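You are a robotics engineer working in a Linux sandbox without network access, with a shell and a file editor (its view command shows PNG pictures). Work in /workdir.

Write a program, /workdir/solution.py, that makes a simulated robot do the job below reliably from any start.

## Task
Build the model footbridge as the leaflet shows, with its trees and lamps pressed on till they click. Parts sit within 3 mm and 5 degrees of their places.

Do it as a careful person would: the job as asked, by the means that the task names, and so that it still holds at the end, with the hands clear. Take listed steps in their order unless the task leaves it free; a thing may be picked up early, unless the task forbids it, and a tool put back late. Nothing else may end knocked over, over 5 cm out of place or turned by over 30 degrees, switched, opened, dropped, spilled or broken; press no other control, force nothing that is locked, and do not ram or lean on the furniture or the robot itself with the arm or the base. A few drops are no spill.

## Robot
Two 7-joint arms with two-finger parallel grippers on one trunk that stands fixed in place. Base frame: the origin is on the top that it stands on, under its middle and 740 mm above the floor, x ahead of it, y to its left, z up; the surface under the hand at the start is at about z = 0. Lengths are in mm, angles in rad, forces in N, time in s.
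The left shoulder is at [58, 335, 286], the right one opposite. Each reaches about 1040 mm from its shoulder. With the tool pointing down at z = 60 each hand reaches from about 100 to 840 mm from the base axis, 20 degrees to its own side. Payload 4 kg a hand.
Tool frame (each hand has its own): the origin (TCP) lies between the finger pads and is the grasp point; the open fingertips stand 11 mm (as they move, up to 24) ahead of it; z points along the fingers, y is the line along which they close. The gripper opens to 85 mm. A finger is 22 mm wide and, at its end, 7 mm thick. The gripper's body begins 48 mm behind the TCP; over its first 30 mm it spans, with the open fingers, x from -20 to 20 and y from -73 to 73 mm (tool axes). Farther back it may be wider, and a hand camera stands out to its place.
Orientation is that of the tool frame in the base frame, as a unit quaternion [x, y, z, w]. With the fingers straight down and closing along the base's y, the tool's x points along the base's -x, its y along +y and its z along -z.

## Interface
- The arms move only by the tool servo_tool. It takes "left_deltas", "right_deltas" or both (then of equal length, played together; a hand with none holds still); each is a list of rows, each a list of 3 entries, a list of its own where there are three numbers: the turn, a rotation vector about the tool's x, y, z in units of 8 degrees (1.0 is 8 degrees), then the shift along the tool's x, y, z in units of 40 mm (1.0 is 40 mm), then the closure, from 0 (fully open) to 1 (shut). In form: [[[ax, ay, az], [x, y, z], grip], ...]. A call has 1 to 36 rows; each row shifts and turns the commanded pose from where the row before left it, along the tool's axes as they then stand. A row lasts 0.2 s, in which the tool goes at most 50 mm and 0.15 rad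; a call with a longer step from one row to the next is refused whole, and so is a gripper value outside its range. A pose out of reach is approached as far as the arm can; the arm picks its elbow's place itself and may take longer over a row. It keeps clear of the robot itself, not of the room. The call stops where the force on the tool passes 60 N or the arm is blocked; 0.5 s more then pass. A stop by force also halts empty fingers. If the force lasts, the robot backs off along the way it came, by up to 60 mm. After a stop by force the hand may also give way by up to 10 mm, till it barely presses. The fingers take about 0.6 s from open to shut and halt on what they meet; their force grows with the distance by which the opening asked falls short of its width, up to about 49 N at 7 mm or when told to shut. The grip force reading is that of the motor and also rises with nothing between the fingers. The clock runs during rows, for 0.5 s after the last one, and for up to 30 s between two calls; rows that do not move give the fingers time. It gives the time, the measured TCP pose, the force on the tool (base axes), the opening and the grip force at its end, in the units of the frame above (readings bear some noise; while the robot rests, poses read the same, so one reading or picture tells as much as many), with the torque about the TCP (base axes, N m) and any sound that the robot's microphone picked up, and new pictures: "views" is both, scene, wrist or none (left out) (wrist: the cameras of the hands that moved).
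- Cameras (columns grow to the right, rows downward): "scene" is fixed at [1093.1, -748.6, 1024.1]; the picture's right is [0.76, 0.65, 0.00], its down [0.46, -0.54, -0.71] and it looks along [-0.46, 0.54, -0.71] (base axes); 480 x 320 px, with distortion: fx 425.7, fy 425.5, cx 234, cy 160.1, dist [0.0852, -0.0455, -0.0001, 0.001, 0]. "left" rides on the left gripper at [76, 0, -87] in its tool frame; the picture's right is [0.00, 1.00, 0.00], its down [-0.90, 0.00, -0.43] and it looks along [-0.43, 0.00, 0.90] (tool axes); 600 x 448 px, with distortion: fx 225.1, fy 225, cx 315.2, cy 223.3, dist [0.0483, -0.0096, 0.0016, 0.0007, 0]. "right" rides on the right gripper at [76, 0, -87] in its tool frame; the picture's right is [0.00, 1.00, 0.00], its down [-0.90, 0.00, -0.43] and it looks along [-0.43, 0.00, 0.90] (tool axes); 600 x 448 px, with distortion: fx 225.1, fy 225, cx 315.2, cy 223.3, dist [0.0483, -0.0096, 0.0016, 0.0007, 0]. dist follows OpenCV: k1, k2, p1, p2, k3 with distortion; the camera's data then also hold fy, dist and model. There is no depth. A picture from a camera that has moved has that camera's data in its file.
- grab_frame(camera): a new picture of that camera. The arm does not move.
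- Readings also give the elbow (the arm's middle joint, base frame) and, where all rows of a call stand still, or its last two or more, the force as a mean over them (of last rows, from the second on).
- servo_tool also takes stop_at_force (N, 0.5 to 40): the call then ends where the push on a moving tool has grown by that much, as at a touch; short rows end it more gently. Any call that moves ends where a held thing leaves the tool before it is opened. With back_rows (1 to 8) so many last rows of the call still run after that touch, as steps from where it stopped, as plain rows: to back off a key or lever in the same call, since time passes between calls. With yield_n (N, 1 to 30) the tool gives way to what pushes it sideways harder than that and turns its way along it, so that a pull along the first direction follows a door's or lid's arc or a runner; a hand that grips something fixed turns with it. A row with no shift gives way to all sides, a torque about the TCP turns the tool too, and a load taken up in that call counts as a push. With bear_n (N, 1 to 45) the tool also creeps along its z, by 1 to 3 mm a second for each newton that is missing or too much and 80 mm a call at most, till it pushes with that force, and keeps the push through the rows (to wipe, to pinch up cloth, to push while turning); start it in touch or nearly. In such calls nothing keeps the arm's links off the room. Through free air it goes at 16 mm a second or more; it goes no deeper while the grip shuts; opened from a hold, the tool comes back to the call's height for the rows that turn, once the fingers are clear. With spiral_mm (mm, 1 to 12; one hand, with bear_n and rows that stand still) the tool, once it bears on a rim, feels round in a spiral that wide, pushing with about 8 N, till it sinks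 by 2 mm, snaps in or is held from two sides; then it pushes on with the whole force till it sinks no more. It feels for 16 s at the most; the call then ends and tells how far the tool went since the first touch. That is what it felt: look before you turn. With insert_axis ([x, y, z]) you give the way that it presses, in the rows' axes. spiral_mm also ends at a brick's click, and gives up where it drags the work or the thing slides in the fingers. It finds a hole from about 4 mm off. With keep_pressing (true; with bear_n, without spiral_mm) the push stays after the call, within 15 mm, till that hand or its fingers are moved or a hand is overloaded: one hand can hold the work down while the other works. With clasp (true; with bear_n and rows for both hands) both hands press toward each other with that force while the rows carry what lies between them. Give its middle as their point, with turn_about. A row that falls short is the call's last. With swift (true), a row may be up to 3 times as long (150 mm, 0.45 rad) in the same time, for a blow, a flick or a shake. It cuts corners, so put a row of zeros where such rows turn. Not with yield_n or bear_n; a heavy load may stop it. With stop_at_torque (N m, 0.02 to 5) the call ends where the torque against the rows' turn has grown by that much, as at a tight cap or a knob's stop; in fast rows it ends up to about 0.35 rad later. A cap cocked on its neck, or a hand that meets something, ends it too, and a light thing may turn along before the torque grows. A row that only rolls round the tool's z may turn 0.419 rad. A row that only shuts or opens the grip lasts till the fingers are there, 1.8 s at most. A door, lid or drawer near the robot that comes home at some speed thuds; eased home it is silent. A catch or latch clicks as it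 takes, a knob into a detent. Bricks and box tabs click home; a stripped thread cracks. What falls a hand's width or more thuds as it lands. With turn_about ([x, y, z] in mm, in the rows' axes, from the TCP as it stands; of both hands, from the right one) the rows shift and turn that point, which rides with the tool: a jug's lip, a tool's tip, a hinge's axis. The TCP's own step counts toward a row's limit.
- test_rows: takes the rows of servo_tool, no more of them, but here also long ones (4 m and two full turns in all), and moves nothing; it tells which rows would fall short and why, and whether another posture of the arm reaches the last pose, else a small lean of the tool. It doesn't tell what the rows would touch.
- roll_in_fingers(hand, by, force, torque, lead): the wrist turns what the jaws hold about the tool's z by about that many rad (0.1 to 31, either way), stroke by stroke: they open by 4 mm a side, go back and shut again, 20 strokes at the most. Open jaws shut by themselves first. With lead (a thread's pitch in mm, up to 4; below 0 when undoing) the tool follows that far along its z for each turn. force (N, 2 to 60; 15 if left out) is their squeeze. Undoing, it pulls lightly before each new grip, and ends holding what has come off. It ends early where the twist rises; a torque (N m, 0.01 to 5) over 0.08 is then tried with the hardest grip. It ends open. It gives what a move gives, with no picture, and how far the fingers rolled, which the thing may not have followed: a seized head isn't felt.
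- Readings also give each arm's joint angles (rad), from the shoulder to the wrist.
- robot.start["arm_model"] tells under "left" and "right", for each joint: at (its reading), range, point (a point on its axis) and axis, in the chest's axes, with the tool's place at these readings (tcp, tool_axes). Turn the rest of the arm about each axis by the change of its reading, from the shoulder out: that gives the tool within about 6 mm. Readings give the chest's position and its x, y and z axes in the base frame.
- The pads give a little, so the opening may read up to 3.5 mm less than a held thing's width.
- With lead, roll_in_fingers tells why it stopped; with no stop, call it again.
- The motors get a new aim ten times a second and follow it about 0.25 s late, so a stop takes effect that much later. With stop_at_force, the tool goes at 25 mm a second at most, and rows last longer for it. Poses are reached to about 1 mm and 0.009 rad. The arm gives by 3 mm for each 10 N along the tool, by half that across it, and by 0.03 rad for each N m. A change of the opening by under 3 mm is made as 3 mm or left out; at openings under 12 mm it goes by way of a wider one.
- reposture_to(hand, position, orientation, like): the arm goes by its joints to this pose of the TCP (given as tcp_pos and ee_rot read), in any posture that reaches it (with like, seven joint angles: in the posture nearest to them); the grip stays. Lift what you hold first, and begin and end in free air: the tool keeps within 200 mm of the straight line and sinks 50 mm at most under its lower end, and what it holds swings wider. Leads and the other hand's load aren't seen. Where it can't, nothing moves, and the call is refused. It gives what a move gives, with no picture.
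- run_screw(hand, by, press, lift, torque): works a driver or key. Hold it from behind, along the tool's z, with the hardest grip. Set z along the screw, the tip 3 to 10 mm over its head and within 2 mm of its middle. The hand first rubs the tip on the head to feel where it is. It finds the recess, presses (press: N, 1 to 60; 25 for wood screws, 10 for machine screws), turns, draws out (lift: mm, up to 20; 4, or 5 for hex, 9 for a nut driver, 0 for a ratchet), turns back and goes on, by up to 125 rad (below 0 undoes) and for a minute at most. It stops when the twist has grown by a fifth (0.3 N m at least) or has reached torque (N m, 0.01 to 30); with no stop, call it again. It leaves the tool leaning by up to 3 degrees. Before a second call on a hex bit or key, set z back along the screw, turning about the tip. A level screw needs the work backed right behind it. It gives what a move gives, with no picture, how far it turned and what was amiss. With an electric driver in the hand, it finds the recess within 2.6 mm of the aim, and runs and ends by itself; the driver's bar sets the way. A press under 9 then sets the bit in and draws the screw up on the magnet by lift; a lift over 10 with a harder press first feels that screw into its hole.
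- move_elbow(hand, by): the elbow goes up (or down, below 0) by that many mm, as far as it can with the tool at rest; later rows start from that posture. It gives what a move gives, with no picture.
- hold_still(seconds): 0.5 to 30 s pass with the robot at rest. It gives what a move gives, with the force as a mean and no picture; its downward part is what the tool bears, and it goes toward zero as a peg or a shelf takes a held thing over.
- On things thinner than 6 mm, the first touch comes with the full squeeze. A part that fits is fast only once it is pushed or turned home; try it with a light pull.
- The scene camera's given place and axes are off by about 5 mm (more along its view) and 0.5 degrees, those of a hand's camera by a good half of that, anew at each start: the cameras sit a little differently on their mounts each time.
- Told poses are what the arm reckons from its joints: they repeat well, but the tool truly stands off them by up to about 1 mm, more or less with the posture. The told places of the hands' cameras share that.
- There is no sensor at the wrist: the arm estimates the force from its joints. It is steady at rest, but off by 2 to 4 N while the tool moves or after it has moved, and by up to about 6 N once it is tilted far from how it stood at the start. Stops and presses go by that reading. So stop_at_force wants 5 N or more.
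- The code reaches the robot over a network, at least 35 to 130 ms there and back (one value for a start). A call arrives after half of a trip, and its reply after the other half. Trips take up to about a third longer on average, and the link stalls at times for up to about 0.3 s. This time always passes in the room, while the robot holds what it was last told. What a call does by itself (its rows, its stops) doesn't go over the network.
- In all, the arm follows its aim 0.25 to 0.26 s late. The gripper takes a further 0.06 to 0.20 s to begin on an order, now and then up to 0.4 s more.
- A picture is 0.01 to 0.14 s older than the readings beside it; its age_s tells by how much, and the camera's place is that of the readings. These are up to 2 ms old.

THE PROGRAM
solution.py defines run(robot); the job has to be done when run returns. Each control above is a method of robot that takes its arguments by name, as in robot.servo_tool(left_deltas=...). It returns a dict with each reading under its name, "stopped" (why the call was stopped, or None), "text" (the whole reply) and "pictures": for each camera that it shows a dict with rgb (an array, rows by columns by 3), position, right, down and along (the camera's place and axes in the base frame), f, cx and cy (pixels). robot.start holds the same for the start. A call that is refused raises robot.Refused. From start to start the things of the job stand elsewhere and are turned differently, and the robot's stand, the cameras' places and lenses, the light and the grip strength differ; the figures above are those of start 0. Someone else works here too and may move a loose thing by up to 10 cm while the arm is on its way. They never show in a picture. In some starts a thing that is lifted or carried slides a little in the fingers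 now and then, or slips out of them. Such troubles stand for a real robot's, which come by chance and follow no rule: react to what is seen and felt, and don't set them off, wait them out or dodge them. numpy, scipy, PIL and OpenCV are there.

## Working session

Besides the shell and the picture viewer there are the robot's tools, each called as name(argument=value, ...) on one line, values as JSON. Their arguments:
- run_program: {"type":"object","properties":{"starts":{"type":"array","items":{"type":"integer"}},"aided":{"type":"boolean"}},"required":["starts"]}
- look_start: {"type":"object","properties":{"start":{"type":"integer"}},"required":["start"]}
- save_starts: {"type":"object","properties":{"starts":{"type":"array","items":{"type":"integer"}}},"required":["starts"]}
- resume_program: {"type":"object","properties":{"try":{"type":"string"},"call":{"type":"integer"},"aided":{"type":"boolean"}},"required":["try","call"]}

Start 0 reads:
t: 0.0
left_tcp_pos: [405.3, 216.9, 290.2]
left_ee_rot: [0.0, 1.0, 0.0, 0.0]
left_ft_force: [0.0, 0.0, 0.0]
left_torque: [0.0, 0.0, 0.0]
left_width: 85.3
left_gripper_force: 0.0
left_joint angles: [-0.408, 0.262, -0.906, 1.721, 0.216, 1.264, 2.595]
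left_elbow: [151.8, 379.0, 693.8]
right_tcp_pos: [444.1, -119.7, 336.7]
right_ee_rot: [0.0, 1.0, 0.0, 0.0]
right_ft_force: [0.0, 0.0, 0.0]
right_torque: [0.0, 0.0, 0.0]
right_width: 85.3
right_gripper_force: 0.1
right_joint angles: [0.194, 0.339, -0.442, 1.386, 0.143, 1.449, 2.512]
right_elbow: [196.0, -309.0, 684.0]
chest position: [-0.1, 0.1, 285.9]
chest axes: [[1.0, 0.0, 0.0], [0.0, 1.0, 0.0], [0.0, 0.0, 1.0]]
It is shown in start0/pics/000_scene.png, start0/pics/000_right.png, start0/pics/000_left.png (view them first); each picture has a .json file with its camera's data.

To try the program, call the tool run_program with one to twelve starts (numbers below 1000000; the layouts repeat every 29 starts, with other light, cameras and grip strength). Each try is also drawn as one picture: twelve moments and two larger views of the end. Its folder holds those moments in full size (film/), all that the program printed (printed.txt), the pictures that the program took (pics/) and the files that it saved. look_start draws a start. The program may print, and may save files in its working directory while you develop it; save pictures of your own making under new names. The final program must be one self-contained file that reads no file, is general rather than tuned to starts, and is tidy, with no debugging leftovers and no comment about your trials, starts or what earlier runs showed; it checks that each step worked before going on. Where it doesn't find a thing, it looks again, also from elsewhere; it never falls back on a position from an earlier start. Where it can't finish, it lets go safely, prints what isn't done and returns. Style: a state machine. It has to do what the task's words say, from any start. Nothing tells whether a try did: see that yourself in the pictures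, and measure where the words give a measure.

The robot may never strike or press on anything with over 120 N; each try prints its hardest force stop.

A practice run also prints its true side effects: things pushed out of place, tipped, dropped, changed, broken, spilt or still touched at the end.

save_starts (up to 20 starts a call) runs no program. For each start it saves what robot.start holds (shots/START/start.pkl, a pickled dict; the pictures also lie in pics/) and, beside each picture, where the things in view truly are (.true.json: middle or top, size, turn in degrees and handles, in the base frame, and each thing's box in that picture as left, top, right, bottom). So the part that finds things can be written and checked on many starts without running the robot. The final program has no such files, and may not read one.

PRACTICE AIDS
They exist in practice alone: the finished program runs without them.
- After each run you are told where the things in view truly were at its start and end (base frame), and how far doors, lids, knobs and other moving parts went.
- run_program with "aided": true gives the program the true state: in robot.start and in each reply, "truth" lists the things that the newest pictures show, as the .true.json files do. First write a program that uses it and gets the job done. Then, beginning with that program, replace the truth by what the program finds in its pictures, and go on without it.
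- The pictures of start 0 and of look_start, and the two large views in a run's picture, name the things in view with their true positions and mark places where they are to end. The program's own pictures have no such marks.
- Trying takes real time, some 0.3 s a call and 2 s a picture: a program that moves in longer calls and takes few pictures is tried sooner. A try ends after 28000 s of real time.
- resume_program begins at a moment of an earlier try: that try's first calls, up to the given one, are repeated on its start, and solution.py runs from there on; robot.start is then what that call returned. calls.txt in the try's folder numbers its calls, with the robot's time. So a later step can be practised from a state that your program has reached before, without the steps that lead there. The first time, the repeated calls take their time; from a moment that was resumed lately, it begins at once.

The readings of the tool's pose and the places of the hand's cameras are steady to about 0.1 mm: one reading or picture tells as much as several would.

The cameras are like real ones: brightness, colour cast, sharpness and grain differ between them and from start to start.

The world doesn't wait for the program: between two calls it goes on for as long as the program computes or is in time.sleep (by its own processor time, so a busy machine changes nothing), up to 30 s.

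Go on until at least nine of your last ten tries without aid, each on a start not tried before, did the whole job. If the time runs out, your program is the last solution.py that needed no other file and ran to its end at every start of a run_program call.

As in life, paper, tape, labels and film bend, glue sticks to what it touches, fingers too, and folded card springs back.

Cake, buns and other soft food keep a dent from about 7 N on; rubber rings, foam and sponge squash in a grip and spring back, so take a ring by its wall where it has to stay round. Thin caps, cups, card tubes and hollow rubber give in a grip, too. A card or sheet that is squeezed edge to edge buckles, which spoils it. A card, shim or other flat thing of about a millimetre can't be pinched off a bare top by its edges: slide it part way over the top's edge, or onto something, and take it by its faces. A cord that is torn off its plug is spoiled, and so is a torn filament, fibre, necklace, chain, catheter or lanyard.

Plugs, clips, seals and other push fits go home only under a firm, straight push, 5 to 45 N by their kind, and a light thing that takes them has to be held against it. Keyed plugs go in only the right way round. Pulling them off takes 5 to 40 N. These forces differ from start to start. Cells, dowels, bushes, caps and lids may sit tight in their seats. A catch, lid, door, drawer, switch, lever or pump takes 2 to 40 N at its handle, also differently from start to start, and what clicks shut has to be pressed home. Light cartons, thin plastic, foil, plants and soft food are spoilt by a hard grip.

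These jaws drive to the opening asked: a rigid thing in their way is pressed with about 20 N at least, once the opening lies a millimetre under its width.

```bash
cd /workdir; ls -laR . | head -50; cat start0/pics/*.json; nproc; free -g; python3 -c "import cv2, scipy, numpy; print(cv2.__version__, scipy.__version__, numpy.__version__)"
```

```text
.:
total 16
drwxr-xr-x  4 agent agent 4096 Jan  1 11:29 .
drwxr-xr-x 22 root  root  4096 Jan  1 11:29 ..
drwxr-xr-x  2 agent agent 4096 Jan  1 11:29 pics
drwxr-xr-x  3 agent agent 4096 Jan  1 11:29 start0

./pics:
total 8
drwxr-xr-x 2 agent agent 4096 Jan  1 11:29 .
drwxr-xr-x 4 agent agent 4096 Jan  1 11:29 ..

./start0:
total 12
drwxr-xr-x 3 agent agent 4096 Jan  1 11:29 .
drwxr-xr-x 4 agent agent 4096 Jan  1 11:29 ..
drwxr-xr-x 2 agent agent 4096 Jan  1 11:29 pics

./start0/pics:
total 1148
drwxr-xr-x 2 agent agent   4096 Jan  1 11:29 .
drwxr-xr-x 3 agent agent   4096 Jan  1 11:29 ..
-rw-r--r-- 1 agent agent    272 Jan  1  1970 000_left.json
-rw-r--r-- 1 agent agent 428752 Jan  1  1970 000_left.png
-rw-r--r-- 1 agent agent    273 Jan  1  1970 000_right.json
-rw-r--r-- 1 agent agent 430401 Jan  1  1970 000_right.png
-rw-r--r-- 1 agent agent    273 Jan  1  1970 000_scene.json
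-rw-r--r-- 1 agent agent 290199 Jan  1  1970 000_scene.png
{"position": [330.2, 217.0, 376.7], "right": [0.0009, 1.0, -0.0006], "down": [0.9023, -0.0006, 0.4311], "along": [0.4311, -0.0009, -0.9023], "f": 225.1, "cx": 315.2, "cy": 223.3, "fy": 225.0, "dist": [0.0483, -0.0096, 0.0016, 0.0007, 0], "model": "radial", "age_s": 0.102}{"position": [368.0, -119.6, 423.5], "right": [0.0004, 1.0, -0.0002], "down": [0.9022, -0.0002, 0.4314], "along": [0.4314, -0.0003, -0.9022], "f": 225.1, "cx": 315.2, "cy": 223.3, "fy": 225.0, "dist": [0.0483, -0.0096, 0.0016, 0.0007, 0], "model": "radial", "age_s": 0.118}{"position": [1093.1, -748.6, 1024.1], "right": [0.7618, 0.6479, 0.0], "down": [0.4593, -0.54, -0.7053], "along": [-0.4569, 0.5373, -0.7089], "f": 425.7, "cx": 234.0, "cy": 160.1, "fy": 425.5, "dist": [0.0852, -0.0455, -0.0001, 0.001, 0], "model": "radial", "age_s": 0.099}2
               total        used        free      shared  buff/cache   available
Mem:               3           0           3           0           0           3
Swap:              0           0           0
4.12.0 1.16.1 2.3.5
```

View /workdir/start0/pics/000_scene.png

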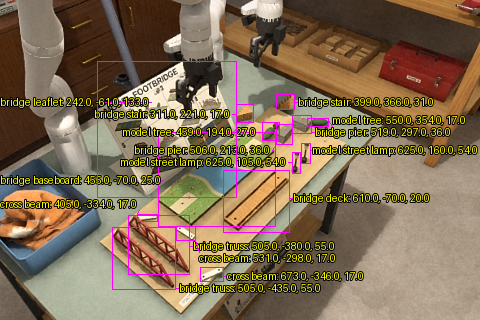

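View /workdir/start0/pics/000_right.png

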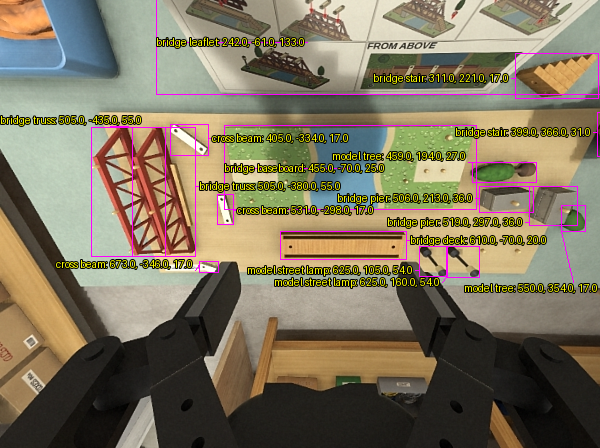

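View /workdir/start0/pics/000_left.png

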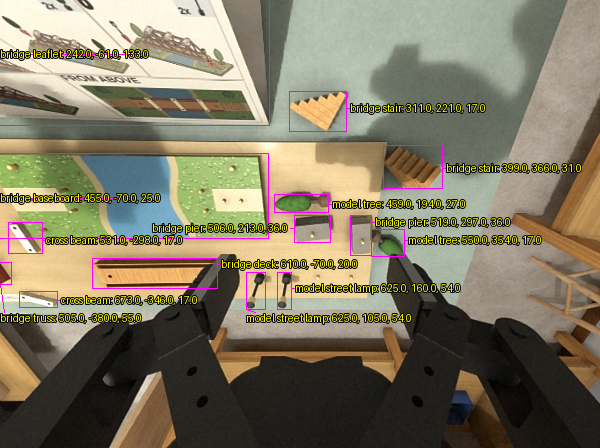

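save_starts(starts=[0,1,2,3,4,5,6,7,8,9,10,11,12,13,14,15,16,17,18,19])

```text
shots/0: start.pkl, pics/000_scene.true.json, pics/000_right.true.json, pics/000_left.true.json
shots/1: start.pkl, pics/000_scene.true.json, pics/000_right.true.json, pics/000_left.true.json
shots/2: start.pkl, pics/000_scene.true.json, pics/000_right.true.json, pics/000_left.true.json
shots/3: start.pkl, pics/000_scene.true.json, pics/000_right.true.json, pics/000_left.true.json
shots/4: start.pkl, pics/000_scene.true.json, pics/000_right.true.json, pics/000_left.true.json
shots/5: start.pkl, pics/000_scene.true.json, pics/000_right.true.json, pics/000_left.true.json
shots/6: start.pkl, pics/000_scene.true.json, pics/000_right.true.json, pics/000_left.true.json
shots/7: start.pkl, pics/000_scene.true.json, pics/000_right.true.json, pics/000_left.true.json
shots/8: start.pkl, pics/000_scene.true.json, pics/000_right.true.json, pics/000_left.true.json
shots/9: start.pkl, pics/000_scene.true.json, pics/000_right.true.json, pics/000_left.true.json
shots/10: start.pkl, pics/000_scene.true.json, pics/000_right.true.json, pics/000_left.true.json
shots/11: start.pkl, pics/000_scene.true.json, pics/000_right.true.json, pics/000_left.true.json
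shots/12: start.pkl, pics/000_scene.true.json, pics/000_right.true.json, pics/000_left.true.json
shots/13: start.pkl, pics/000_scene.true.json, pics/000_right.true.json, pics/000_left.true.json
start 14: the simulator could not run this start; take another
shots/15: start.pkl, pics/000_scene.true.json, pics/000_right.true.json, pics/000_left.true.json
shots/16: start.pkl, pics/000_scene.true.json, pics/000_right.true.json, pics/000_left.true.json
shots/17: start.pkl, pics/000_scene.true.json, pics/000_right.true.json, pics/000_left.true.json
shots/18: start.pkl, pics/000_scene.true.json, pics/000_right.true.json, pics/000_left.true.json
shots/19: start.pkl, pics/000_scene.true.json, pics/000_right.true.json, pics/000_left.true.json
```

```bash
cd /workdir; ls -R shots/0; cat shots/0/pics/000_scene.true.json; echo; python3 -c "
import pickle
s=pickle.load(open('shots/0/start.pkl','rb'))
for k,v in s.items():
    if k=='pictures':
        for c,p in v.items(): print(c,{a:(b if a!='rgb' else b.shape) for a,b in p.items()})
    else: print(k,':',v)
"
```

```text
shots/0:
pics
start.pkl

shots/0/pics:
000_left.json
000_left.png
000_left.true.json
000_right.json
000_right.png
000_right.true.json
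000_scene.json
000_scene.png
000_scene.true.json
{"time_s": 0.0, "things": [{"name": "bridge baseboard", "centre": [455.0, -70.0, 25.0], "size": [400.0, 140.0, 26.0], "yaw": 90.0, "tilt": 0, "foot_top_z": [12.0, 38.0], "box": [158, 132, 275, 226]}, {"name": "bridge deck", "centre": [610.0, -70.0, 20.0], "size": [250.0, 58.0, 15.0], "yaw": 90.0, "tilt": 0, "foot_top_z": [12.0, 27.0], "box": [223, 170, 289, 232]}, {"name": "bridge pier", "centre": [506.0, 213.0, 36.0], "size": [30.0, 58.0, 48.0], "yaw": -174.0, "tilt": 0, "foot_top_z": [12.0, 60.0], "box": [276, 124, 292, 144]}, {"name": "bridge stair", "centre": [311.0, 221.0, 17.0], "size": [60.0, 34.0, 51.0], "yaw": 60.0, "tilt": 90, "foot_top_z": [0.0, 34.0], "box": [236, 104, 253, 122]}, {"name": "bridge truss", "centre": [505.0, -380.0, 55.0], "size": [236.0, 6.0, 85.0], "yaw": -180.0, "tilt": 0, "foot_top_z": [12.0, 97.0], "box": [128, 215, 189, 274]}, {"name": "bridge pier", "centre": [519.0, 297.0, 36.0], "size": [30.0, 58.0, 48.0], "yaw": 95.0, "tilt": 0, "foot_top_z": [12.0, 60.0], "box": [292, 115, 311, 133]}, {"name": "bridge stair", "centre": [399.0, 366.0, 31.0], "size": [60.0, 34.0, 51.0], "yaw": 45.0, "tilt": 23, "foot_top_z": [0.0, 61.0], "box": [276, 94, 294, 109]}, {"name": "bridge truss", "centre": [505.0, -435.0, 55.0], "size": [236.0, 6.0, 85.0], "yaw": -180.0, "tilt": 0, "foot_top_z": [12.0, 97.0], "box": [112, 227, 175, 289]}, {"name": "cross beam", "centre": [673.0, -346.0, 17.0], "size": [14.0, 58.0, 9.0], "yaw": -24.0, "tilt": 0, "foot_top_z": [12.0, 21.0], "box": [200, 267, 223, 281]}, {"name": "cross beam", "centre": [405.0, -334.0, 17.0], "size": [14.0, 58.0, 9.0], "yaw": 140.0, "tilt": 0, "foot_top_z": [12.0, 21.0], "box": [137, 214, 157, 221]}, {"name": "cross beam", "centre": [531.0, -298.0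, 17.0], "size": [14.0, 58.0, 9.0], "yaw": 94.0, "tilt": 0, "foot_top_z": [12.0, 21.0], "box": [176, 226, 195, 240]}, {"name": "model street lamp", "centre": [625.0, 105.0, 54.0], "size": [18.0, 18.0, 84.0], "yaw": 90.0, "tilt": 0, "foot_top_z": [12.0, 96.0], "box": [292, 152, 300, 173]}, {"name": "model tree", "centre": [459.0, 194.0, 27.0], "size": [30.0, 30.0, 90.0], "yaw": 166.0, "tilt": 90, "foot_top_z": [12.0, 42.0], "box": [262, 122, 279, 140]}, {"name": "model street lamp", "centre": [625.0, 160.0, 54.0], "size": [18.0, 18.0, 84.0], "yaw": 90.0, "tilt": 0, "foot_top_z": [12.0, 96.0], "box": [301, 143, 310, 163]}, {"name": "model tree", "centre": [550.0, 354.0, 17.0], "size": [30.0, 30.0, 90.0], "yaw": 95.0, "tilt": 99, "foot_top_z": [-7.0, 41.0], "box": [307, 118, 328, 126]}, {"name": "bridge leaflet", "centre": [242.0, -61.0, 133.0], "size": [420.0, 193.0, 265.0], "yaw": 89.0, "tilt": 0, "foot_top_z": [0.0, 265.0], "box": [97, 61, 236, 197]}]}
stopped : None
text : t: 0.0
left_tcp_pos: [405.3, 216.9, 290.2]
left_ee_rot: [0.0, 1.0, 0.0, 0.0]
left_ft_force: [0.0, 0.0, 0.0]
left_torque: [0.0, 0.0, 0.0]
left_width: 85.3
left_gripper_force: 0.0
left_joint angles: [-0.408, 0.262, -0.906, 1.721, 0.216, 1.264, 2.595]
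left_elbow: [151.8, 379.0, 693.8]
right_tcp_pos: [444.1, -119.7, 336.7]
right_ee_rot: [0.0, 1.0, 0.0, 0.0]
right_ft_force: [0.0, 0.0, 0.0]
right_torque: [0.0, 0.0, 0.0]
right_width: 85.3
right_gripper_force: 0.1
right_joint angles: [0.194, 0.339, -0.442, 1.386, 0.143, 1.449, 2.512]
right_elbow: [196.0, -309.0, 684.0]
chest position: [-0.1, 0.1, 285.9]
chest axes: [[1.0, 0.0, 0.0], [0.0, 1.0, 0.0], [0.0, 0.0, 1.0]]
t : 0.0
left_tcp_pos : [405.3, 216.9, 290.2]
left_ee_rot : [0.0, 1.0, 0.0, 0.0]
left_ft_force : [0.0, 0.0, 0.0]
left_torque : [0.0, 0.0, 0.0]
left_width : 85.3
left_gripper_force : 0.0
left_joint angles : [-0.408, 0.262, -0.906, 1.721, 0.216, 1.264, 2.595]
left_elbow : [151.8, 379.0, 693.8]
right_tcp_pos : [444.1, -119.7, 336.7]
right_ee_rot : [0.0, 1.0, 0.0, 0.0]
right_ft_force : [0.0, 0.0, 0.0]
right_torque : [0.0, 0.0, 0.0]
right_width : 85.3
right_gripper_force : 0.1
right_joint angles : [0.194, 0.339, -0.442, 1.386, 0.143, 1.449, 2.512]
right_elbow : [196.0, -309.0, 684.0]
chest position : [-0.1, 0.1, 285.9]
chest axes : [[1.0, 0.0, 0.0], [0.0, 1.0, 0.0], [0.0, 0.0, 1.0]]
scene {'position': array([1093.1, -748.6, 1024.1]), 'right': array([0.7618, 0.6479, 0.    ]), 'down': array([ 0.4593, -0.54  , -0.7053]), 'along': array([-0.4569,  0.5373, -0.7089]), 'f': 425.7, 'cx': 234.0, 'cy': 160.1, 'fy': 425.5, 'dist': array([ 0.0852, -0.0455, -0.0001,  0.001 ,  0.    ]), 'model': 'radial', 'age_s': 0.099, 'rgb': (320, 480, 3)}
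right {'position': array([ 368. , -119.6,  423.5]), 'right': array([ 4.e-04,  1.e+00, -2.e-04]), 'down': array([ 9.022e-01, -2.000e-04,  4.314e-01]), 'along': array([ 4.314e-01, -3.000e-04, -9.022e-01]), 'f': 225.1, 'cx': 315.2, 'cy': 223.3, 'fy': 225.0, 'dist': array([ 0.0483, -0.0096,  0.0016,  0.0007,  0.    ]), 'model': 'radial', 'age_s': 0.118, 'rgb': (448, 600, 3)}
left {'position': array([330.2, 217. , 376.7]), 'right': array([ 9.e-04,  1.e+00, -6.e-04]), 'down': array([ 9.023e-01, -6.000e-04,  4.311e-01]), 'along': array([ 4.311e-01, -9.000e-04, -9.023e-01]), 'f': 225.1, 'cx': 315.2, 'cy': 223.3, 'fy': 225.0, 'dist': array([ 0.0483, -0.0096,  0.0016,  0.0007,  0.    ]), 'model': 'radial', 'age_s': 0.102, 'rgb': (448, 600, 3)}
arm_model : {'left': {'at': [-0.40841, 0.26197, -0.90617, 1.72142, 0.21572, 1.26309, 2.59478], 'range': [[-3.05433, 3.05433], [-2.19911, 2.19911], [-3.05433, 3.05433], [0.03491, 2.53073], [-3.05433, 3.05433], [-2.04204, 2.04204], [-3.05433, 3.05433]], 'point': [[60.0, 330.0, -128.3], [57.9, 334.9, 0.0], [105.3, 362.4, 203.2], [152.4, 378.5, 407.7], [319.2, 269.7, 345.9], [405.4, 217.0, 313.9], [405.3, 216.9, 146.4]], 'axis': [[0.0, 0.0, -1.0], [-0.3972, 0.9177, 0.0], [0.2377, 0.1029, 0.9659], [0.4527, 0.868, -0.2038], [0.814, -0.4957, -0.3028], [0.5201, 0.8541, 0.0002], [0.0002, 0.0001, -1.0]], 'slides': [False, False, False, False, False, False, False], 'tcp': [405.3, 216.9, 4.4], 'tool_axes': [[-1.0, 0.0002, -0.0002], [0.0002, 1.0, 0.0001], [0.0002, 0.0001, -1.0]]}, 'right': {'at': [0.19426, 0.33842, -0.44139, 1.38597, 0.14347, 1.4481, 2.51066], 'range': [[-3.05433, 3.05433], [-2.19911, 2.19911], [-3.05433, 3.05433], [0.03491, 2.53073], [-3.05433, 3.05433], [-2.04204, 2.04204], [-3.05433, 3.05433]], 'point': [[60.0, -330.0, -128.3], [61.0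, -335.3, 0.0], [130.8, -328.0, 198.5], [195.7, -309.4, 397.8], [359.1, -182.2, 373.4], [443.9, -120.0, 360.5], [443.9, -119.8, 193.0]], 'axis': [[0.0, 0.0, 1.0], [-0.193, 0.9812, 0.0], [-0.3258, -0.0641, -0.9433], [-0.5699, 0.8094, 0.1418], [-0.8014, -0.5856, 0.1217], [-0.59, 0.8074, -0.0001], [-0.0007, -0.0004, 1.0]], 'slides': [False, False, False, False, False, False, False], 'tcp': [444.0, -119.8, 51.0], 'tool_axes': [[-1.0, -0.0001, -0.0007], [-0.0001, 1.0, 0.0004], [0.0007, 0.0004, -1.0]]}}
```

save_starts(starts=[20,21,22,23,24,25,26,27,28,43])

```text
shots/20: start.pkl, pics/000_scene.true.json, pics/000_right.true.json, pics/000_left.true.json
start 21: the simulator could not run this start; take another
shots/22: start.pkl, pics/000_scene.true.json, pics/000_right.true.json, pics/000_left.true.json
shots/23: start.pkl, pics/000_scene.true.json, pics/000_right.true.json, pics/000_left.true.json
shots/24: start.pkl, pics/000_scene.true.json, pics/000_right.true.json, pics/000_left.true.json
shots/25: start.pkl, pics/000_scene.true.json, pics/000_right.true.json, pics/000_left.true.json
shots/26: start.pkl, pics/000_scene.true.json, pics/000_right.true.json, pics/000_left.true.json
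shots/27: start.pkl, pics/000_scene.true.json, pics/000_right.true.json, pics/000_left.true.json
shots/28: start.pkl, pics/000_scene.true.json, pics/000_right.true.json, pics/000_left.true.json
shots/43: start.pkl, pics/000_scene.true.json, pics/000_right.true.json, pics/000_left.true.json
```

```bash
cd /workdir; cat > summ.py <<'E'
import json,glob,os
for s in sorted(map(int,os.listdir('shots'))):
    f=f'shots/{s}/pics/000_scene.true.json'
    if not os.path.exists(f): continue
    T={}
    for c in ['scene','left','right']:
        for t in json.load(open(f'shots/{s}/pics/000_{c}.true.json'))['things']:
            T[(t['name'],tuple(t['centre']))]=t
    print('== start',s)
    for k in sorted(T):
        t=T[k]; print('  ',t['name'].split()[-1],[int(x) for x in t['centre']],[int(x) for x in t['size']],int(t['yaw']),t['tilt'],[int(x) for x in t['foot_top_z']],{a:b for a,b in t.items() if a not in('name','centre','size','yaw','tilt','foot_top_z','box')} or '')
E
python3 summ.py | head -140
```

```text
== start 0
   baseboard [455, -70, 25] [400, 140, 26] 90 0 [12, 38] 
   deck [610, -70, 20] [250, 58, 15] 90 0 [12, 27] 
   leaflet [242, -61, 133] [420, 193, 265] 89 0 [0, 265] 
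   pier [506, 213, 36] [30, 58, 48] -174 0 [12, 60] 
   pier [519, 297, 36] [30, 58, 48] 95 0 [12, 60] 
   stair [311, 221, 17] [60, 34, 51] 60 90 [0, 34] 
   stair [399, 366, 31] [60, 34, 51] 45 23 [0, 61] 
   truss [505, -435, 55] [236, 6, 85] -180 0 [12, 97] 
   truss [505, -380, 55] [236, 6, 85] -180 0 [12, 97] 
   beam [405, -334, 17] [14, 58, 9] 140 0 [12, 21] 
   beam [531, -298, 17] [14, 58, 9] 94 0 [12, 21] 
   beam [673, -346, 17] [14, 58, 9] -24 0 [12, 21] 
   lamp [625, 105, 54] [18, 18, 84] 90 0 [12, 96] 
   lamp [625, 160, 54] [18, 18, 84] 90 0 [12, 96] 
   tree [459, 194, 27] [30, 30, 90] 166 90 [12, 42] 
   tree [550, 354, 17] [30, 30, 90] 95 99 [-7, 41] 
== start 1
   baseboard [405, -120, 25] [400, 140, 26] 90 0 [12, 38] 
   deck [564, -92, 20] [250, 58, 15] -89 0 [12, 27] 
   leaflet [177, -40, 133] [420, 193, 265] 91 0 [0, 265] 
   pier [464, 152, 36] [30, 58, 48] -78 0 [12, 60] 
   pier [496, 242, 36] [30, 58, 48] 2 0 [12, 60] 
   stair [347, 230, 38] [60, 34, 51] 107 0 [12, 63] 
   stair [550, 320, 26] [60, 34, 51] -68 0 [0, 51] 
   truss [455, -485, 55] [236, 6, 85] -180 0 [12, 97] 
   truss [455, -430, 55] [236, 6, 85] -180 0 [12, 97] 
   beam [346, -376, 17] [14, 58, 9] -42 0 [12, 21] 
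   beam [500, -236, 17] [14, 58, 9] 6 0 [12, 21] 
   beam [600, -345, 17] [14, 58, 9] -178 0 [12, 21] 
   lamp [575, 55, 54] [18, 18, 84] 90 0 [12, 96] 
   lamp [575, 110, 54] [18, 18, 84] 90 0 [12, 96] 
   tree [414, 409, 15] [30, 30, 90] 106 90 [-5, 35] 
   tree [419, 212, 27] [30, 30, 90] -138 90 [12, 42] 
== start 2
   baseboard [455, -70, 25] [400, 140, 26] 90 0 [12, 38] 
   deck [580, -142, 20] [250, 58, 15] 94 0 [12, 27] 
   pier [510, 201, 36] [30, 58, 48] -130 0 [12, 60] 
   pier [563, 283, 36] [30, 58, 48] 56 0 [12, 60] 
   board [525, -70, 11] [800, 320, 21] 90 0 [0, 21] 
   stair [452, 267, 38] [60, 34, 51] -11 0 [12, 63] 
   stair [681, 288, 38] [60, 34, 51] -103 0 [12, 63] 
   truss [505, -435, 55] [236, 6, 85] -180 0 [12, 97] 
   truss [505, -380, 55] [236, 6, 85] -180 0 [12, 97] 
   beam [481, -317, 17] [14, 58, 9] -75 0 [12, 21] 
   beam [669, -358, 17] [14, 58, 9] -154 0 [12, 21] 
   beam [672, -193, 17] [14, 58, 9] -164 0 [12, 21] 
   lamp [625, 105, 54] [18, 18, 84] 90 0 [12, 96] 
   lamp [625, 160, 54] [18, 18, 84] 90 0 [12, 96] 
   tree [371, 182, 27] [30, 30, 90] 104 90 [12, 42] 
   tree [377, 326, 27] [30, 30, 90] 81 90 [12, 42] 
== start 3
   baseboard [455, -70, 25] [400, 140, 26] 90 0 [12, 38] 
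   deck [610, -70, 20] [250, 58, 15] 90 0 [12, 27] 
   pier [482, 286, 36] [30, 58, 48] -168 0 [12, 60] 
   pier [493, 209, 36] [30, 58, 48] -77 0 [12, 60] 
   board [525, -70, 11] [800, 320, 21] 90 0 [0, 21] 
   stair [399, 333, 38] [60, 34, 51] -54 0 [12, 63] 
   stair [465, 366, 26] [60, 34, 51] -84 0 [0, 51] 
   truss [505, -435, 55] [236, 6, 85] -180 0 [12, 97] 
   truss [505, -380, 55] [236, 6, 85] -180 0 [12, 97] 
   beam [550, -190, 17] [14, 58, 9] 4 0 [12, 21] 
   beam [599, -300, 17] [14, 58, 9] -96 0 [12, 21] 
   beam [679, -314, 17] [14, 58, 9] 60 0 [12, 21] 
   lamp [625, 105, 54] [18, 18, 84] 90 0 [12, 96] 
   lamp [625, 160, 54] [18, 18, 84] 90 0 [12, 96] 
   tree [371, 260, 27] [30, 30, 90] 96 92 [9, 46] 
   tree [657, 314, 27] [30, 30, 90] 147 90 [10, 44] 
== start 4
   baseboard [412, -20, 25] [400, 140, 26] 90 0 [12, 38] 
   deck [598, -48, 20] [250, 58, 15] -104 0 [12, 27] 
   pier [525, 195, 36] [30, 58, 48] 90 0 [12, 60] 
   pier [562, 279, 36] [30, 58, 48] 118 0 [12, 60] 
   board [525, -70, 11] [800, 320, 21] 90 0 [0, 21] 
   stair [417, 375, 26] [60, 34, 51] 10 0 [0, 51] 
   stair [484, 321, 38] [60, 34, 51] 81 0 [12, 63] 
   truss [505, -435, 55] [236, 6, 85] -180 0 [12, 97] 
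   truss [505, -380, 55] [236, 6, 85] -180 0 [12, 97] 
   beam [470, -325, 17] [14, 58, 9] -69 0 [12, 21] 
   beam [618, -277, 17] [14, 58, 9] -105 0 [12, 21] 
   beam [673, -370, 17] [14, 58, 9] 4 0 [12, 21] 
   lamp [625, 105, 54] [18, 18, 84] 90 0 [12, 96] 
   lamp [625, 160, 54] [18, 18, 84] 90 0 [12, 96] 
   tree [371, 244, 27] [30, 30, 90] -107 90 [10, 44] 
   tree [544, 351, 18] [30, 30, 90] 65 99 [-4, 40] 
== start 5
   baseboard [446, -67, 25] [400, 140, 26] 89 0 [12, 38] 
   deck [601, -69, 20] [250, 58, 15] 89 0 [12, 27] 
   pier [519, 197, 36] [30, 58, 48] 89 0 [12, 60] 
   pier [550, 259, 36] [30, 58, 48] 137 0 [12, 60] 
   board [516, -68, 11] [800, 320, 21] 89 0 [0, 21] 
   stair [330, 295, 32] [60, 34, 51] -143 14 [0, 64] 
   stair [458, 362, 32] [60, 34, 51] -126 12 [0, 64] 
   truss [492, -433, 55] [236, 6, 85] 179 0 [12, 97] 
   truss [492, -378, 55] [236, 6, 85] 179 0 [12, 97] 
   beam [504, -315, 17] [14, 58, 9] 147 0 [12, 21] 
   beam [618, -244, 17] [14, 58, 9] -81 0 [12, 21] 
   beam [669, -188, 17] [14, 58, 9] -28 0 [12, 21] 
   lamp [618, 106, 54] [18, 18, 84] 89 0 [12, 96] 
   lamp [619, 161, 54] [18, 18, 84] 89 0 [12, 96] 
   tree [579, 370, 15] [30, 30, 90] 44 90 [-1, 31] 
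   tree [641, 322, 27] [30, 30, 90] 113 90 [10, 44] 
== start 6
   baseboard [455, -70, 25] [400, 140, 26] 90 0 [12, 38] 
   deck [610, -70, 20] [250, 58, 15] 90 0 [12, 27] 
   pier [494, 195, 36] [30, 58, 48] 15 0 [12, 60] 
   pier [525, 275, 36] [30, 58, 48] 90 0 [12, 60] 
   board [525, -70, 11] [800, 320, 21] 90 0 [0, 21] 
   stair [387, 185, 38] [60, 34, 51] -87 0 [12, 63] 
   stair [398, 300, 38] [60, 34, 51] 66 0 [12, 63] 
   truss [505, -435, 55] [236, 6, 85] 180 0 [12, 97] 
   truss [505, -380, 55] [236, 6, 85] 180 0 [12, 97] 
   beam [452, -308, 17] [14, 58, 9] 45 0 [12, 21] 
   beam [638, -283, 17] [14, 58, 9] 47 0 [12, 21] 
   beam [666, -62, 17] [14, 58, 9] -3 0 [12, 21] 
   lamp [625, 105, 54] [18, 18, 84] 90 0 [12, 96] 
   lamp [625, 160, 54] [18, 18, 84] 90 0 [12, 96] 
   tree [613, 323, 27] [30, 30, 90] 105 90 [9, 45] 
   tree [671, 343, 21] [30, 30, 90] 134 109 [-14, 55] 
== start 7
   baseboard [455, -70, 25] [400, 140, 26] 90 0 [12, 38] 
   deck [610, -70, 20] [250, 58, 15] 90 0 [12, 27] 
   pier [525, 275, 36] [30, 58, 48] 90 0 [12, 60] 
   pier [566, 213, 36] [30, 58, 48] 156 0 [12, 60] 
   board [525, -70, 11] [800, 320, 21] 90 0 [0, 21] 
   stair [379, 171, 38] [60, 34, 51] 5 0 [12, 63] 
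   stair [401, 378, 26] [60, 34, 51] -87 0 [0, 51] 
   truss [505, -435, 55] [236, 6, 85] -180 0 [12, 97] 
   truss [505, -380, 55] [236, 6, 85] -180 0 [12, 97] 
   beam [502, -308, 17] [14, 58, 9] -45 0 [12, 21] 
   beam [668, -268, 17] [14, 58, 9] -85 0 [12, 21] 
   beam [679, -126, 17] [14, 58, 9] -146 0 [12, 21] 
   lamp [625, 105, 54] [18, 18, 84] 90 0 [12, 96] 
   lamp [625, 160, 54] [18, 18, 84] 90 0 [12, 96] 
   tree [462, 280, 27] [30, 30, 90] 124 90 [12, 42] 
   tree [674, 208, 27] [30, 30, 90] -106 90 [12, 42] 
== start 8
   baseboard [455, -120, 25] [400, 140, 26] 90 0 [12, 38] 
   deck [610, -120, 20] [250, 58, 15] 90 0 [12, 27] 
   pier [508, 248, 36] [30, 58, 48] 63 0 [12, 60] Traceback (most recent call last):
  File "/workdir/summ.py", line 11, in <module>
    t=T[k]; print('  ',t['name'].split()[-1],[int(x) for x in t['centre']],[int(x) for x in t['size']],int(t['yaw']),t['tilt'],[int(x) for x in t['foot_top_z']],{a:b for a,b in t.items() if a not in('name','centre','size','yaw','tilt','foot_top_z','box')} or '')
            ~~~~~^^^^^^^^^^^^^^^^^^^^^^^^^^^^^^^^^^^^^^^^^^^^^^^^^^^^^^^^^^^^^^^^^^^^^^^^^^^^^^^^^^^^^^^^^^^^^^^^^^^^^^^^^^^^^^^^^^^^^^^^^^^^^^^^^^^^^^^^^^^^^^^^^^^^^^^^^^^^^^^^^^^^^^^^^^^^^^^^^^^^^^^^^^^^^^^^^^^^^^^^^^^^^^^^^^^^^^^^^^^^^^^^^^^^^^^^^^^^^^^^^^^^^
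BrokenPipeError: [Errno 32] Broken pipe
```

```bash
cd /workdir; python3 -c "
from PIL import Image
import numpy as np
ims=[Image.open(f'shots/{s}/pics/000_scene.png').convert('RGB') for s in [0,1,2,3,4,5,6,7,8,9,10,11]]
W=Image.new('RGB',(480*4,320*3))
for i,m in enumerate(ims): W.paste(m,(480*(i%4),320*(i//4)))
W.save('pics/m1.png')
"
```

```text
(no output)
```

View /workdir/pics/m1.png

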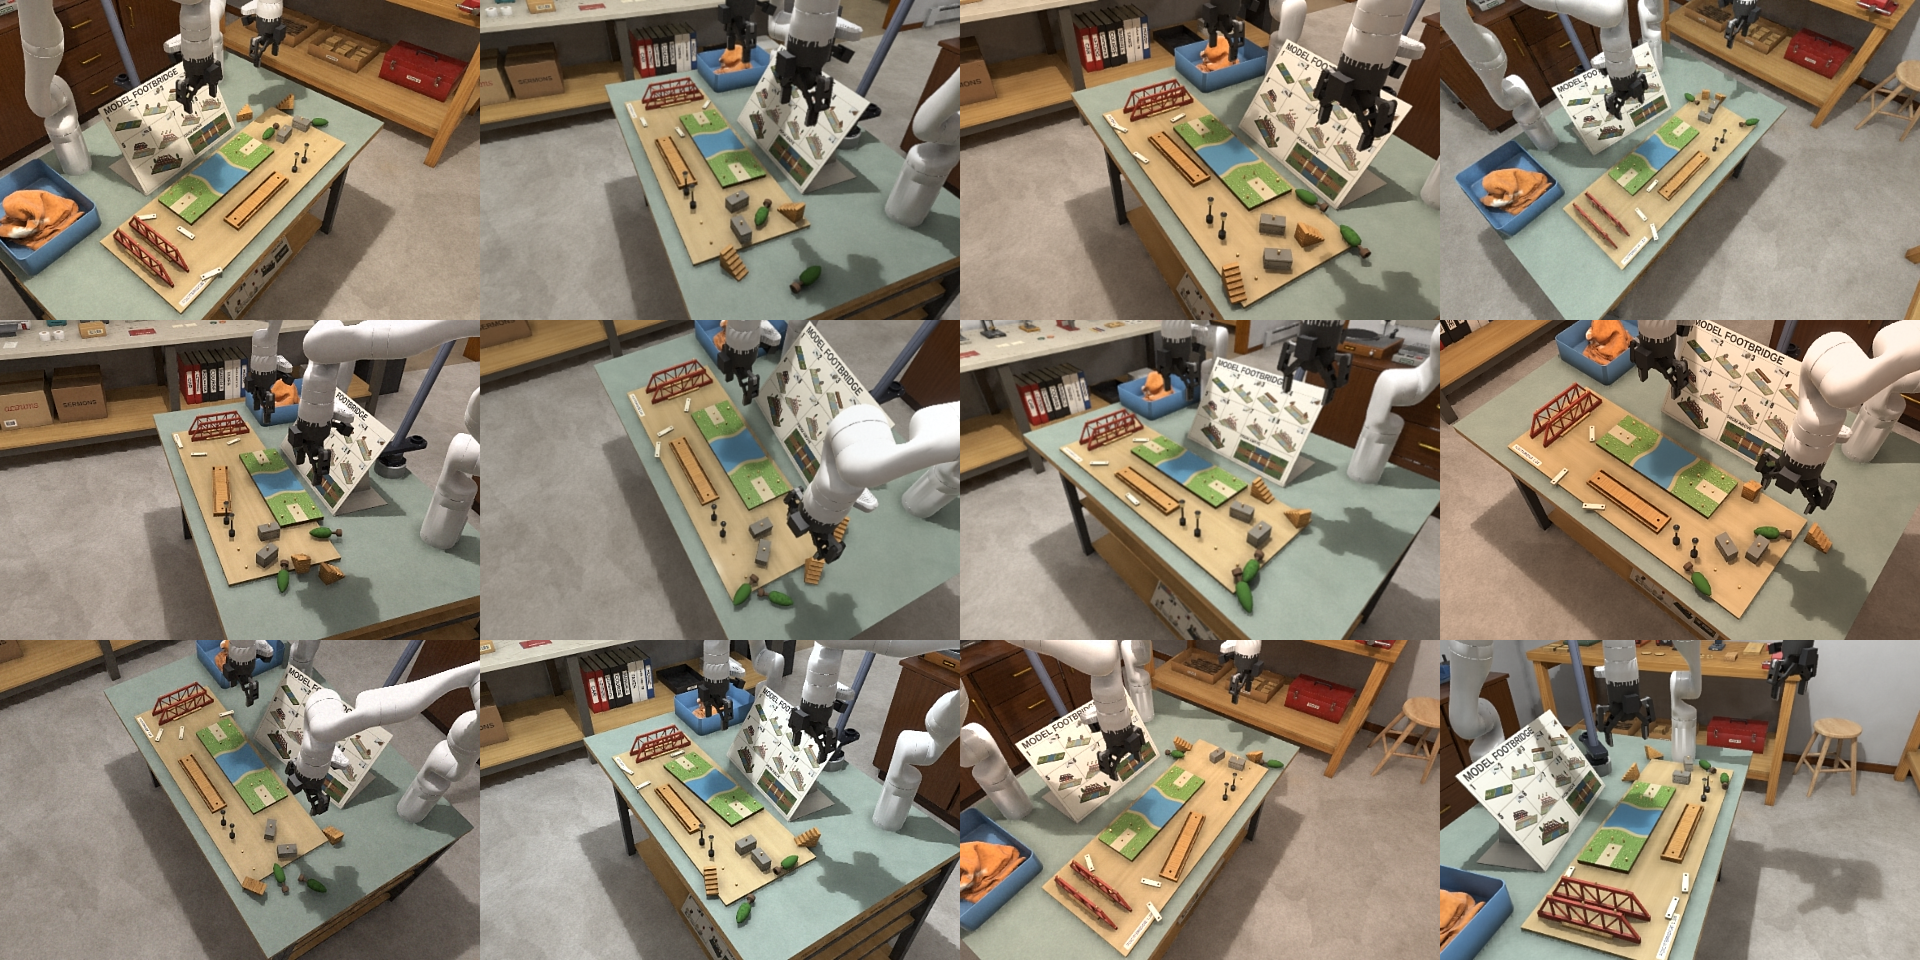

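```bash
cd /workdir; cat > summ2.py <<'E'
import json,glob,os,sys
for s in sorted(map(int,os.listdir('shots'))):
    f=f'shots/{s}/pics/000_scene.true.json'
    if not os.path.exists(f): continue
    T={}
    for c in ['scene','left','right']:
        for t in json.load(open(f'shots/{s}/pics/000_{c}.true.json'))['things']:
            T[(t['name'],tuple(t['centre']))]=t
    out=[]
    for k in sorted(T):
        t=T[k]; n=t['name'].split()[-1]
        if n in sys.argv[1:]:
            out.append('%s(%d,%d,%d y%d t%d)'%(n[:2],*t['centre'],t['yaw'],t['tilt']))
    print(s,' '.join(out))
E
python3 summ2.py stair tree pier; python3 summ2.py baseboard deck board leaflet; python3 summ2.py beam truss
```

```text
0 pi(506,213,36 y-174 t0) pi(519,297,36 y95 t0) st(311,221,17 y60 t90) st(399,366,31 y45 t23) tr(459,194,27 y166 t90) tr(550,354,17 y95 t99)
1 pi(464,152,36 y-78 t0) pi(496,242,36 y2 t0) st(347,230,38 y107 t0) st(550,320,26 y-68 t0) tr(414,409,15 y106 t90) tr(419,212,27 y-138 t90)
2 pi(510,201,36 y-130 t0) pi(563,283,36 y56 t0) st(452,267,38 y-11 t0) st(681,288,38 y-103 t0) tr(371,182,27 y104 t90) tr(377,326,27 y81 t90)
3 pi(482,286,36 y-168 t0) pi(493,209,36 y-77 t0) st(399,333,38 y-54 t0) st(465,366,26 y-84 t0) tr(371,260,27 y96 t92) tr(657,314,27 y147 t90)
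4 pi(525,195,36 y90 t0) pi(562,279,36 y118 t0) st(417,375,26 y10 t0) st(484,321,38 y81 t0) tr(371,244,27 y-107 t90) tr(544,351,18 y65 t99)
5 pi(519,197,36 y89 t0) pi(550,259,36 y137 t0) st(330,295,32 y-143 t14) st(458,362,32 y-126 t12) tr(579,370,15 y44 t90) tr(641,322,27 y113 t90)
6 pi(494,195,36 y15 t0) pi(525,275,36 y90 t0) st(387,185,38 y-87 t0) st(398,300,38 y66 t0) tr(613,323,27 y105 t90) tr(671,343,21 y134 t109)
7 pi(525,275,36 y90 t0) pi(566,213,36 y156 t0) st(379,171,38 y5 t0) st(401,378,26 y-87 t0) tr(462,280,27 y124 t90) tr(674,208,27 y-106 t90)
8 pi(508,248,36 y63 t0) pi(511,159,36 y-43 t0) st(344,269,26 y86 t0) st(658,291,35 y125 t19) tr(498,373,15 y29 t90) tr(571,306,20 y154 t78)
9 pi(521,264,36 y178 t0) pi(525,195,36 y90 t0) st(350,268,34 y160 t17) st(686,257,38 y-114 t0) tr(466,315,27 y7 t90) tr(651,369,15 y-149 t90)
10 pi(492,266,36 y-13 t0) pi(577,270,36 y-80 t0) st(341,246,33 y-162 t16) st(604,361,26 y-28 t0) tr(344,187,22 y118 t75) tr(682,360,15 y-159 t90)
11 pi(157,296,36 y-113 t0) pi(233,226,36 y135 t0) st(1,230,30 y-91 t21) st(115,79,32 y51 t13) tr(201,348,27 y-85 t90) tr(314,350,27 y-122 t90)
12 pi(507,296,36 y74 t0) pi(525,195,36 y90 t0) st(338,269,26 y-69 t0) st(547,378,26 y-76 t0) tr(403,303,27 y171 t90) tr(456,197,27 y170 t90)
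13 pi(496,184,36 y-17 t0) pi(541,262,36 y104 t0) st(333,286,31 y21 t11) st(682,312,38 y-92 t0) tr(488,388,15 y140 t90) tr(563,322,27 y-86 t90)
15 pi(525,195,36 y90 t0) pi(557,253,36 y-173 t0) st(313,292,17 y51 t90) st(550,397,26 y-81 t0) tr(435,363,18 y99 t99) tr(681,315,27 y-18 t90)
16 pi(482,289,36 y-168 t0) pi(547,186,36 y-144 t0) st(368,236,38 y-68 t0) st(415,344,34 y127 t17) tr(473,221,27 y-153 t90) tr(665,245,27 y74 t90)
17 pi(529,101,36 y90 t0) pi(555,162,36 y-173 t0) st(416,223,38 y-60 t0) st(545,277,17 y-4 t90) tr(345,99,18 y-160 t99) tr(447,136,27 y62 t90)
18 pi(525,195,36 y90 t0) pi(564,265,36 y-39 t0) st(321,272,27 y56 t61) st(331,328,31 y11 t12) tr(448,193,27 y-119 t90) tr(487,316,27 y-176 t90)
19 pi(521,186,36 y153 t0) pi(523,298,36 y150 t0) st(519,377,26 y-179 t0) st(620,217,38 y173 t0) tr(291,250,18 y-104 t99) tr(628,162,27 y-123 t90)
20 pi(497,194,36 y40 t0) pi(572,194,36 y52 t0) st(323,268,17 y-104 t90) st(427,370,17 y5 t90) tr(604,258,27 y57 t90) tr(651,356,15 y7 t90)
22 pi(514,180,36 y-112 t0) pi(576,294,36 y-97 t0) st(341,267,32 y-9 t14) st(354,339,34 y149 t18) tr(478,371,15 y51 t90) tr(670,378,15 y21 t90)
23 pi(546,284,36 y143 t0) pi(557,185,36 y-157 t0) st(442,252,38 y-43 t0) st(446,389,17 y-28 t90) tr(324,272,15 y-148 t90) tr(655,300,27 y91 t90)
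24 pi(510,209,36 y43 t0) pi(549,134,36 y-39 t0) st(536,306,32 y156 t14) st(691,316,26 y-143 t0) tr(425,324,15 y78 t90) tr(583,239,27 y-177 t90)
25 pi(525,195,36 y90 t0) pi(525,275,36 y90 t0) st(383,208,38 y-60 t0) st(629,361,32 y40 t13) tr(385,374,15 y160 t90) tr(671,170,27 y163 t90)
26 pi(506,260,36 y46 t0) pi(523,201,36 y91 t0) st(471,351,34 y110 t16) st(582,362,32 y161 t15) tr(673,152,27 y-67 t90) tr(674,312,27 y174 t90)
27 pi(525,195,36 y90 t0) pi(550,278,36 y168 t0) st(315,331,17 y-77 t90) st(415,253,38 y77 t0) tr(547,459,15 y75 t90) tr(643,279,27 y36 t90)
28 pi(493,277,36 y158 t0) pi(576,237,36 y-138 t0) st(390,296,38 y-25 t0) st(613,381,26 y-31 t0) tr(538,362,15 y97 t90) tr(673,270,27 y-77 t90)
43 pi(512,99,36 y-148 t0) pi(521,182,36 y89 t0) st(381,220,38 y160 t0) st(654,149,38 y53 t0) tr(595,230,27 y-105 t90) tr(632,280,15 y171 t90)
0 ba(455,-70,25 y90 t0) de(610,-70,20 y90 t0) le(242,-61,133 y89 t0)
1 ba(405,-120,25 y90 t0) de(564,-92,20 y-89 t0) le(177,-40,133 y91 t0)
2 ba(455,-70,25 y90 t0) de(580,-142,20 y94 t0) bo(525,-70,11 y90 t0)
3 ba(455,-70,25 y90 t0) de(610,-70,20 y90 t0) bo(525,-70,11 y90 t0)
4 ba(412,-20,25 y90 t0) de(598,-48,20 y-104 t0) bo(525,-70,11 y90 t0)
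5 ba(446,-67,25 y89 t0) de(601,-69,20 y89 t0) bo(516,-68,11 y89 t0)
6 ba(455,-70,25 y90 t0) de(610,-70,20 y90 t0) bo(525,-70,11 y90 t0)
7 ba(455,-70,25 y90 t0) de(610,-70,20 y90 t0) bo(525,-70,11 y90 t0)
8 ba(455,-120,25 y90 t0) de(610,-120,20 y90 t0) bo(525,-120,11 y90 t0)
9 ba(461,-107,25 y-84 t0) de(610,-70,20 y90 t0) bo(525,-70,11 y90 t0)
10 ba(455,-70,25 y90 t0) de(617,-131,20 y104 t0) bo(525,-70,11 y90 t0)
11 ba(371,-11,25 y135 t0) de(481,99,20 y135 t0) bo(421,39,11 y135 t0)
12 ba(455,-70,25 y90 t0) de(610,-70,20 y90 t0) bo(525,-70,11 y90 t0)
13 ba(457,-68,25 y90 t0) de(612,-69,20 y90 t0) bo(527,-68,11 y90 t0)
15 ba(455,-70,25 y90 t0) de(610,-70,20 y90 t0) bo(525,-70,11 y90 t0)
16 ba(455,-70,25 y90 t0) de(610,-70,20 y90 t0) le(228,-48,133 y95 t0)
17 ba(459,-164,25 y90 t0) de(614,-165,20 y90 t0) bo(529,-164,11 y90 t0)
18 ba(455,-70,25 y90 t0) de(610,-70,20 y90 t0) bo(525,-70,11 y90 t0)
19 ba(405,-70,25 y90 t0) de(560,-70,20 y90 t0) bo(475,-70,11 y90 t0)
20 ba(455,-70,25 y90 t0) de(610,-70,20 y90 t0) bo(525,-70,11 y90 t0)
22 ba(455,-70,25 y90 t0) de(610,-70,20 y90 t0) bo(525,-70,11 y90 t0)
23 ba(455,-70,25 y90 t0) de(610,-70,20 y90 t0) bo(525,-70,11 y90 t0)
24 ba(476,-125,25 y96 t0) de(610,-120,20 y90 t0) bo(525,-120,11 y90 t0)
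25 ba(447,-153,25 y-86 t0) de(610,-70,20 y90 t0) le(237,-65,133 y90 t0)
26 ba(457,-65,25 y91 t0) de(580,-113,20 y-90 t0) bo(527,-64,11 y91 t0)
27 ba(455,-70,25 y90 t0) de(610,-70,20 y90 t0) bo(525,-70,11 y90 t0)
28 ba(450,-68,25 y89 t0) de(605,-69,20 y89 t0) le(229,-26,133 y92 t0)
43 ba(448,-163,25 y89 t0) de(603,-164,20 y89 t0) le(243,-78,133 y91 t0)
0 tr(505,-435,55 y-180 t0) tr(505,-380,55 y-180 t0) be(405,-334,17 y140 t0) be(531,-298,17 y94 t0) be(673,-346,17 y-24 t0)
1 tr(455,-485,55 y-180 t0) tr(455,-430,55 y-180 t0) be(346,-376,17 y-42 t0) be(500,-236,17 y6 t0) be(600,-345,17 y-178 t0)
2 tr(505,-435,55 y-180 t0) tr(505,-380,55 y-180 t0) be(481,-317,17 y-75 t0) be(669,-358,17 y-154 t0) be(672,-193,17 y-164 t0)
3 tr(505,-435,55 y-180 t0) tr(505,-380,55 y-180 t0) be(550,-190,17 y4 t0) be(599,-300,17 y-96 t0) be(679,-314,17 y60 t0)
4 tr(505,-435,55 y-180 t0) tr(505,-380,55 y-180 t0) be(470,-325,17 y-69 t0) be(618,-277,17 y-105 t0) be(673,-370,17 y4 t0)
5 tr(492,-433,55 y179 t0) tr(492,-378,55 y179 t0) be(504,-315,17 y147 t0) be(618,-244,17 y-81 t0) be(669,-188,17 y-28 t0)
6 tr(505,-435,55 y180 t0) tr(505,-380,55 y180 t0) be(452,-308,17 y45 t0) be(638,-283,17 y47 t0) be(666,-62,17 y-3 t0)
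7 tr(505,-435,55 y-180 t0) tr(505,-380,55 y-180 t0) be(502,-308,17 y-45 t0) be(668,-268,17 y-85 t0) be(679,-126,17 y-146 t0)
8 tr(505,-485,55 y180 t0) tr(505,-430,55 y180 t0) be(376,-347,17 y-101 t0) be(568,-352,17 y146 t0) be(643,-385,17 y-44 t0)
9 tr(505,-435,55 y-180 t0) tr(505,-380,55 y-180 t0) be(464,-346,17 y-89 t0) be(660,-240,17 y-80 t0) be(672,-349,17 y17 t0)
10 tr(505,-435,55 y-180 t0) tr(505,-380,55 y-180 t0) be(423,-343,17 y63 t0) be(615,-289,17 y110 t0) be(674,-347,17 y-107 t0)
11 tr(626,-194,55 y-135 t0) tr(665,-233,55 y-135 t0) be(498,-235,17 y-128 t0) be(654,6,17 y58 t0) be(704,-55,17 y43 t0)
12 tr(505,-435,55 y-180 t0) tr(505,-380,55 y-180 t0) be(423,-339,17 y52 t0) be(564,-239,17 y16 t0) be(659,-251,17 y-114 t0)
13 tr(505,-433,55 y180 t0) tr(505,-378,55 y180 t0) be(395,-322,17 y115 t0) be(552,-306,17 y-49 t0) be(645,-309,17 y120 t0)
15 tr(505,-435,55 y-180 t0) tr(505,-380,55 y-180 t0) be(502,-311,17 y-151 t0) be(661,-351,17 y40 t0) be(677,-257,17 y-143 t0)
16 tr(505,-435,55 y-180 t0) tr(505,-380,55 y-180 t0) be(405,-347,17 y-73 t0) be(589,-306,17 y163 t0) be(676,-278,17 y-145 t0)
17 tr(508,-529,55 y180 t0) tr(508,-474,55 y180 t0) be(572,-327,17 y116 t0) be(608,-425,17 y90 t0) be(670,-460,17 y178 t0)
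18 tr(505,-435,55 y-180 t0) tr(505,-380,55 y-180 t0) be(354,-159,5 y-177 t0) be(441,-341,17 y53 t0) be(662,-367,17 y27 t0)
19 tr(455,-435,55 y-180 t0) tr(455,-380,55 y-180 t0) be(361,-340,17 y52 t0) be(555,-238,17 y90 t0) be(572,-342,17 y105 t0)
20 tr(505,-435,55 y-180 t0) tr(505,-380,55 y-180 t0) be(341,-134,5 y179 t180) be(560,-307,17 y125 t0) be(651,-294,17 y-144 t0)
22 tr(505,-435,55 y180 t0) tr(505,-380,55 y180 t0) be(409,-329,17 y-58 t0) be(478,-323,17 y49 t0) be(651,-320,17 y41 t0)
23 tr(505,-435,55 y-180 t0) tr(505,-380,55 y-180 t0) be(432,-326,17 y-121 t0) be(512,-308,17 y92 t0) be(666,-288,17 y47 t0)
24 tr(505,-485,55 y180 t0) tr(505,-430,55 y180 t0) be(622,-355,17 y173 t0) be(673,-181,17 y23 t0) be(678,-264,17 y33 t0)
25 tr(505,-435,55 y-180 t0) tr(505,-380,55 y-180 t0) be(575,-279,17 y-79 t0) be(638,-253,17 y4 t0) be(673,-152,17 y-9 t0)
26 tr(511,-374,55 y-179 t0) tr(512,-429,55 y-179 t0) be(450,-325,17 y-47 t0) be(595,-321,17 y146 t0) be(673,-177,17 y162 t0)
27 tr(505,-435,55 y180 t0) tr(505,-380,55 y180 t0) be(516,-302,17 y-89 t0) be(672,-228,17 y-109 t0) be(678,-359,17 y-157 t0)
28 tr(497,-433,55 y179 t0) tr(497,-378,55 y179 t0) be(416,-321,17 y91 t0) be(598,-283,17 y89 t0) be(626,-330,17 y-105 t0)
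43 tr(494,-528,55 y179 t0) tr(495,-473,55 y179 t0) be(411,-431,17 y54 t0) be(546,-282,17 y177 t0) be(659,-135,17 y5 t0)
```

```bash
cd /workdir; python3 -c "
from PIL import Image
import numpy as np
m=Image.open('shots/0/pics/000_right.png').convert('RGB').crop((60,0,600,300)).resize((1620,900),Image.LANCZOS); m.save('pics/a.png')
m=Image.open('shots/11/pics/000_scene.png').convert('RGB').resize((1440,960),Image.LANCZOS); m.save('pics/b.png')
"
```

```text
(no output)
```

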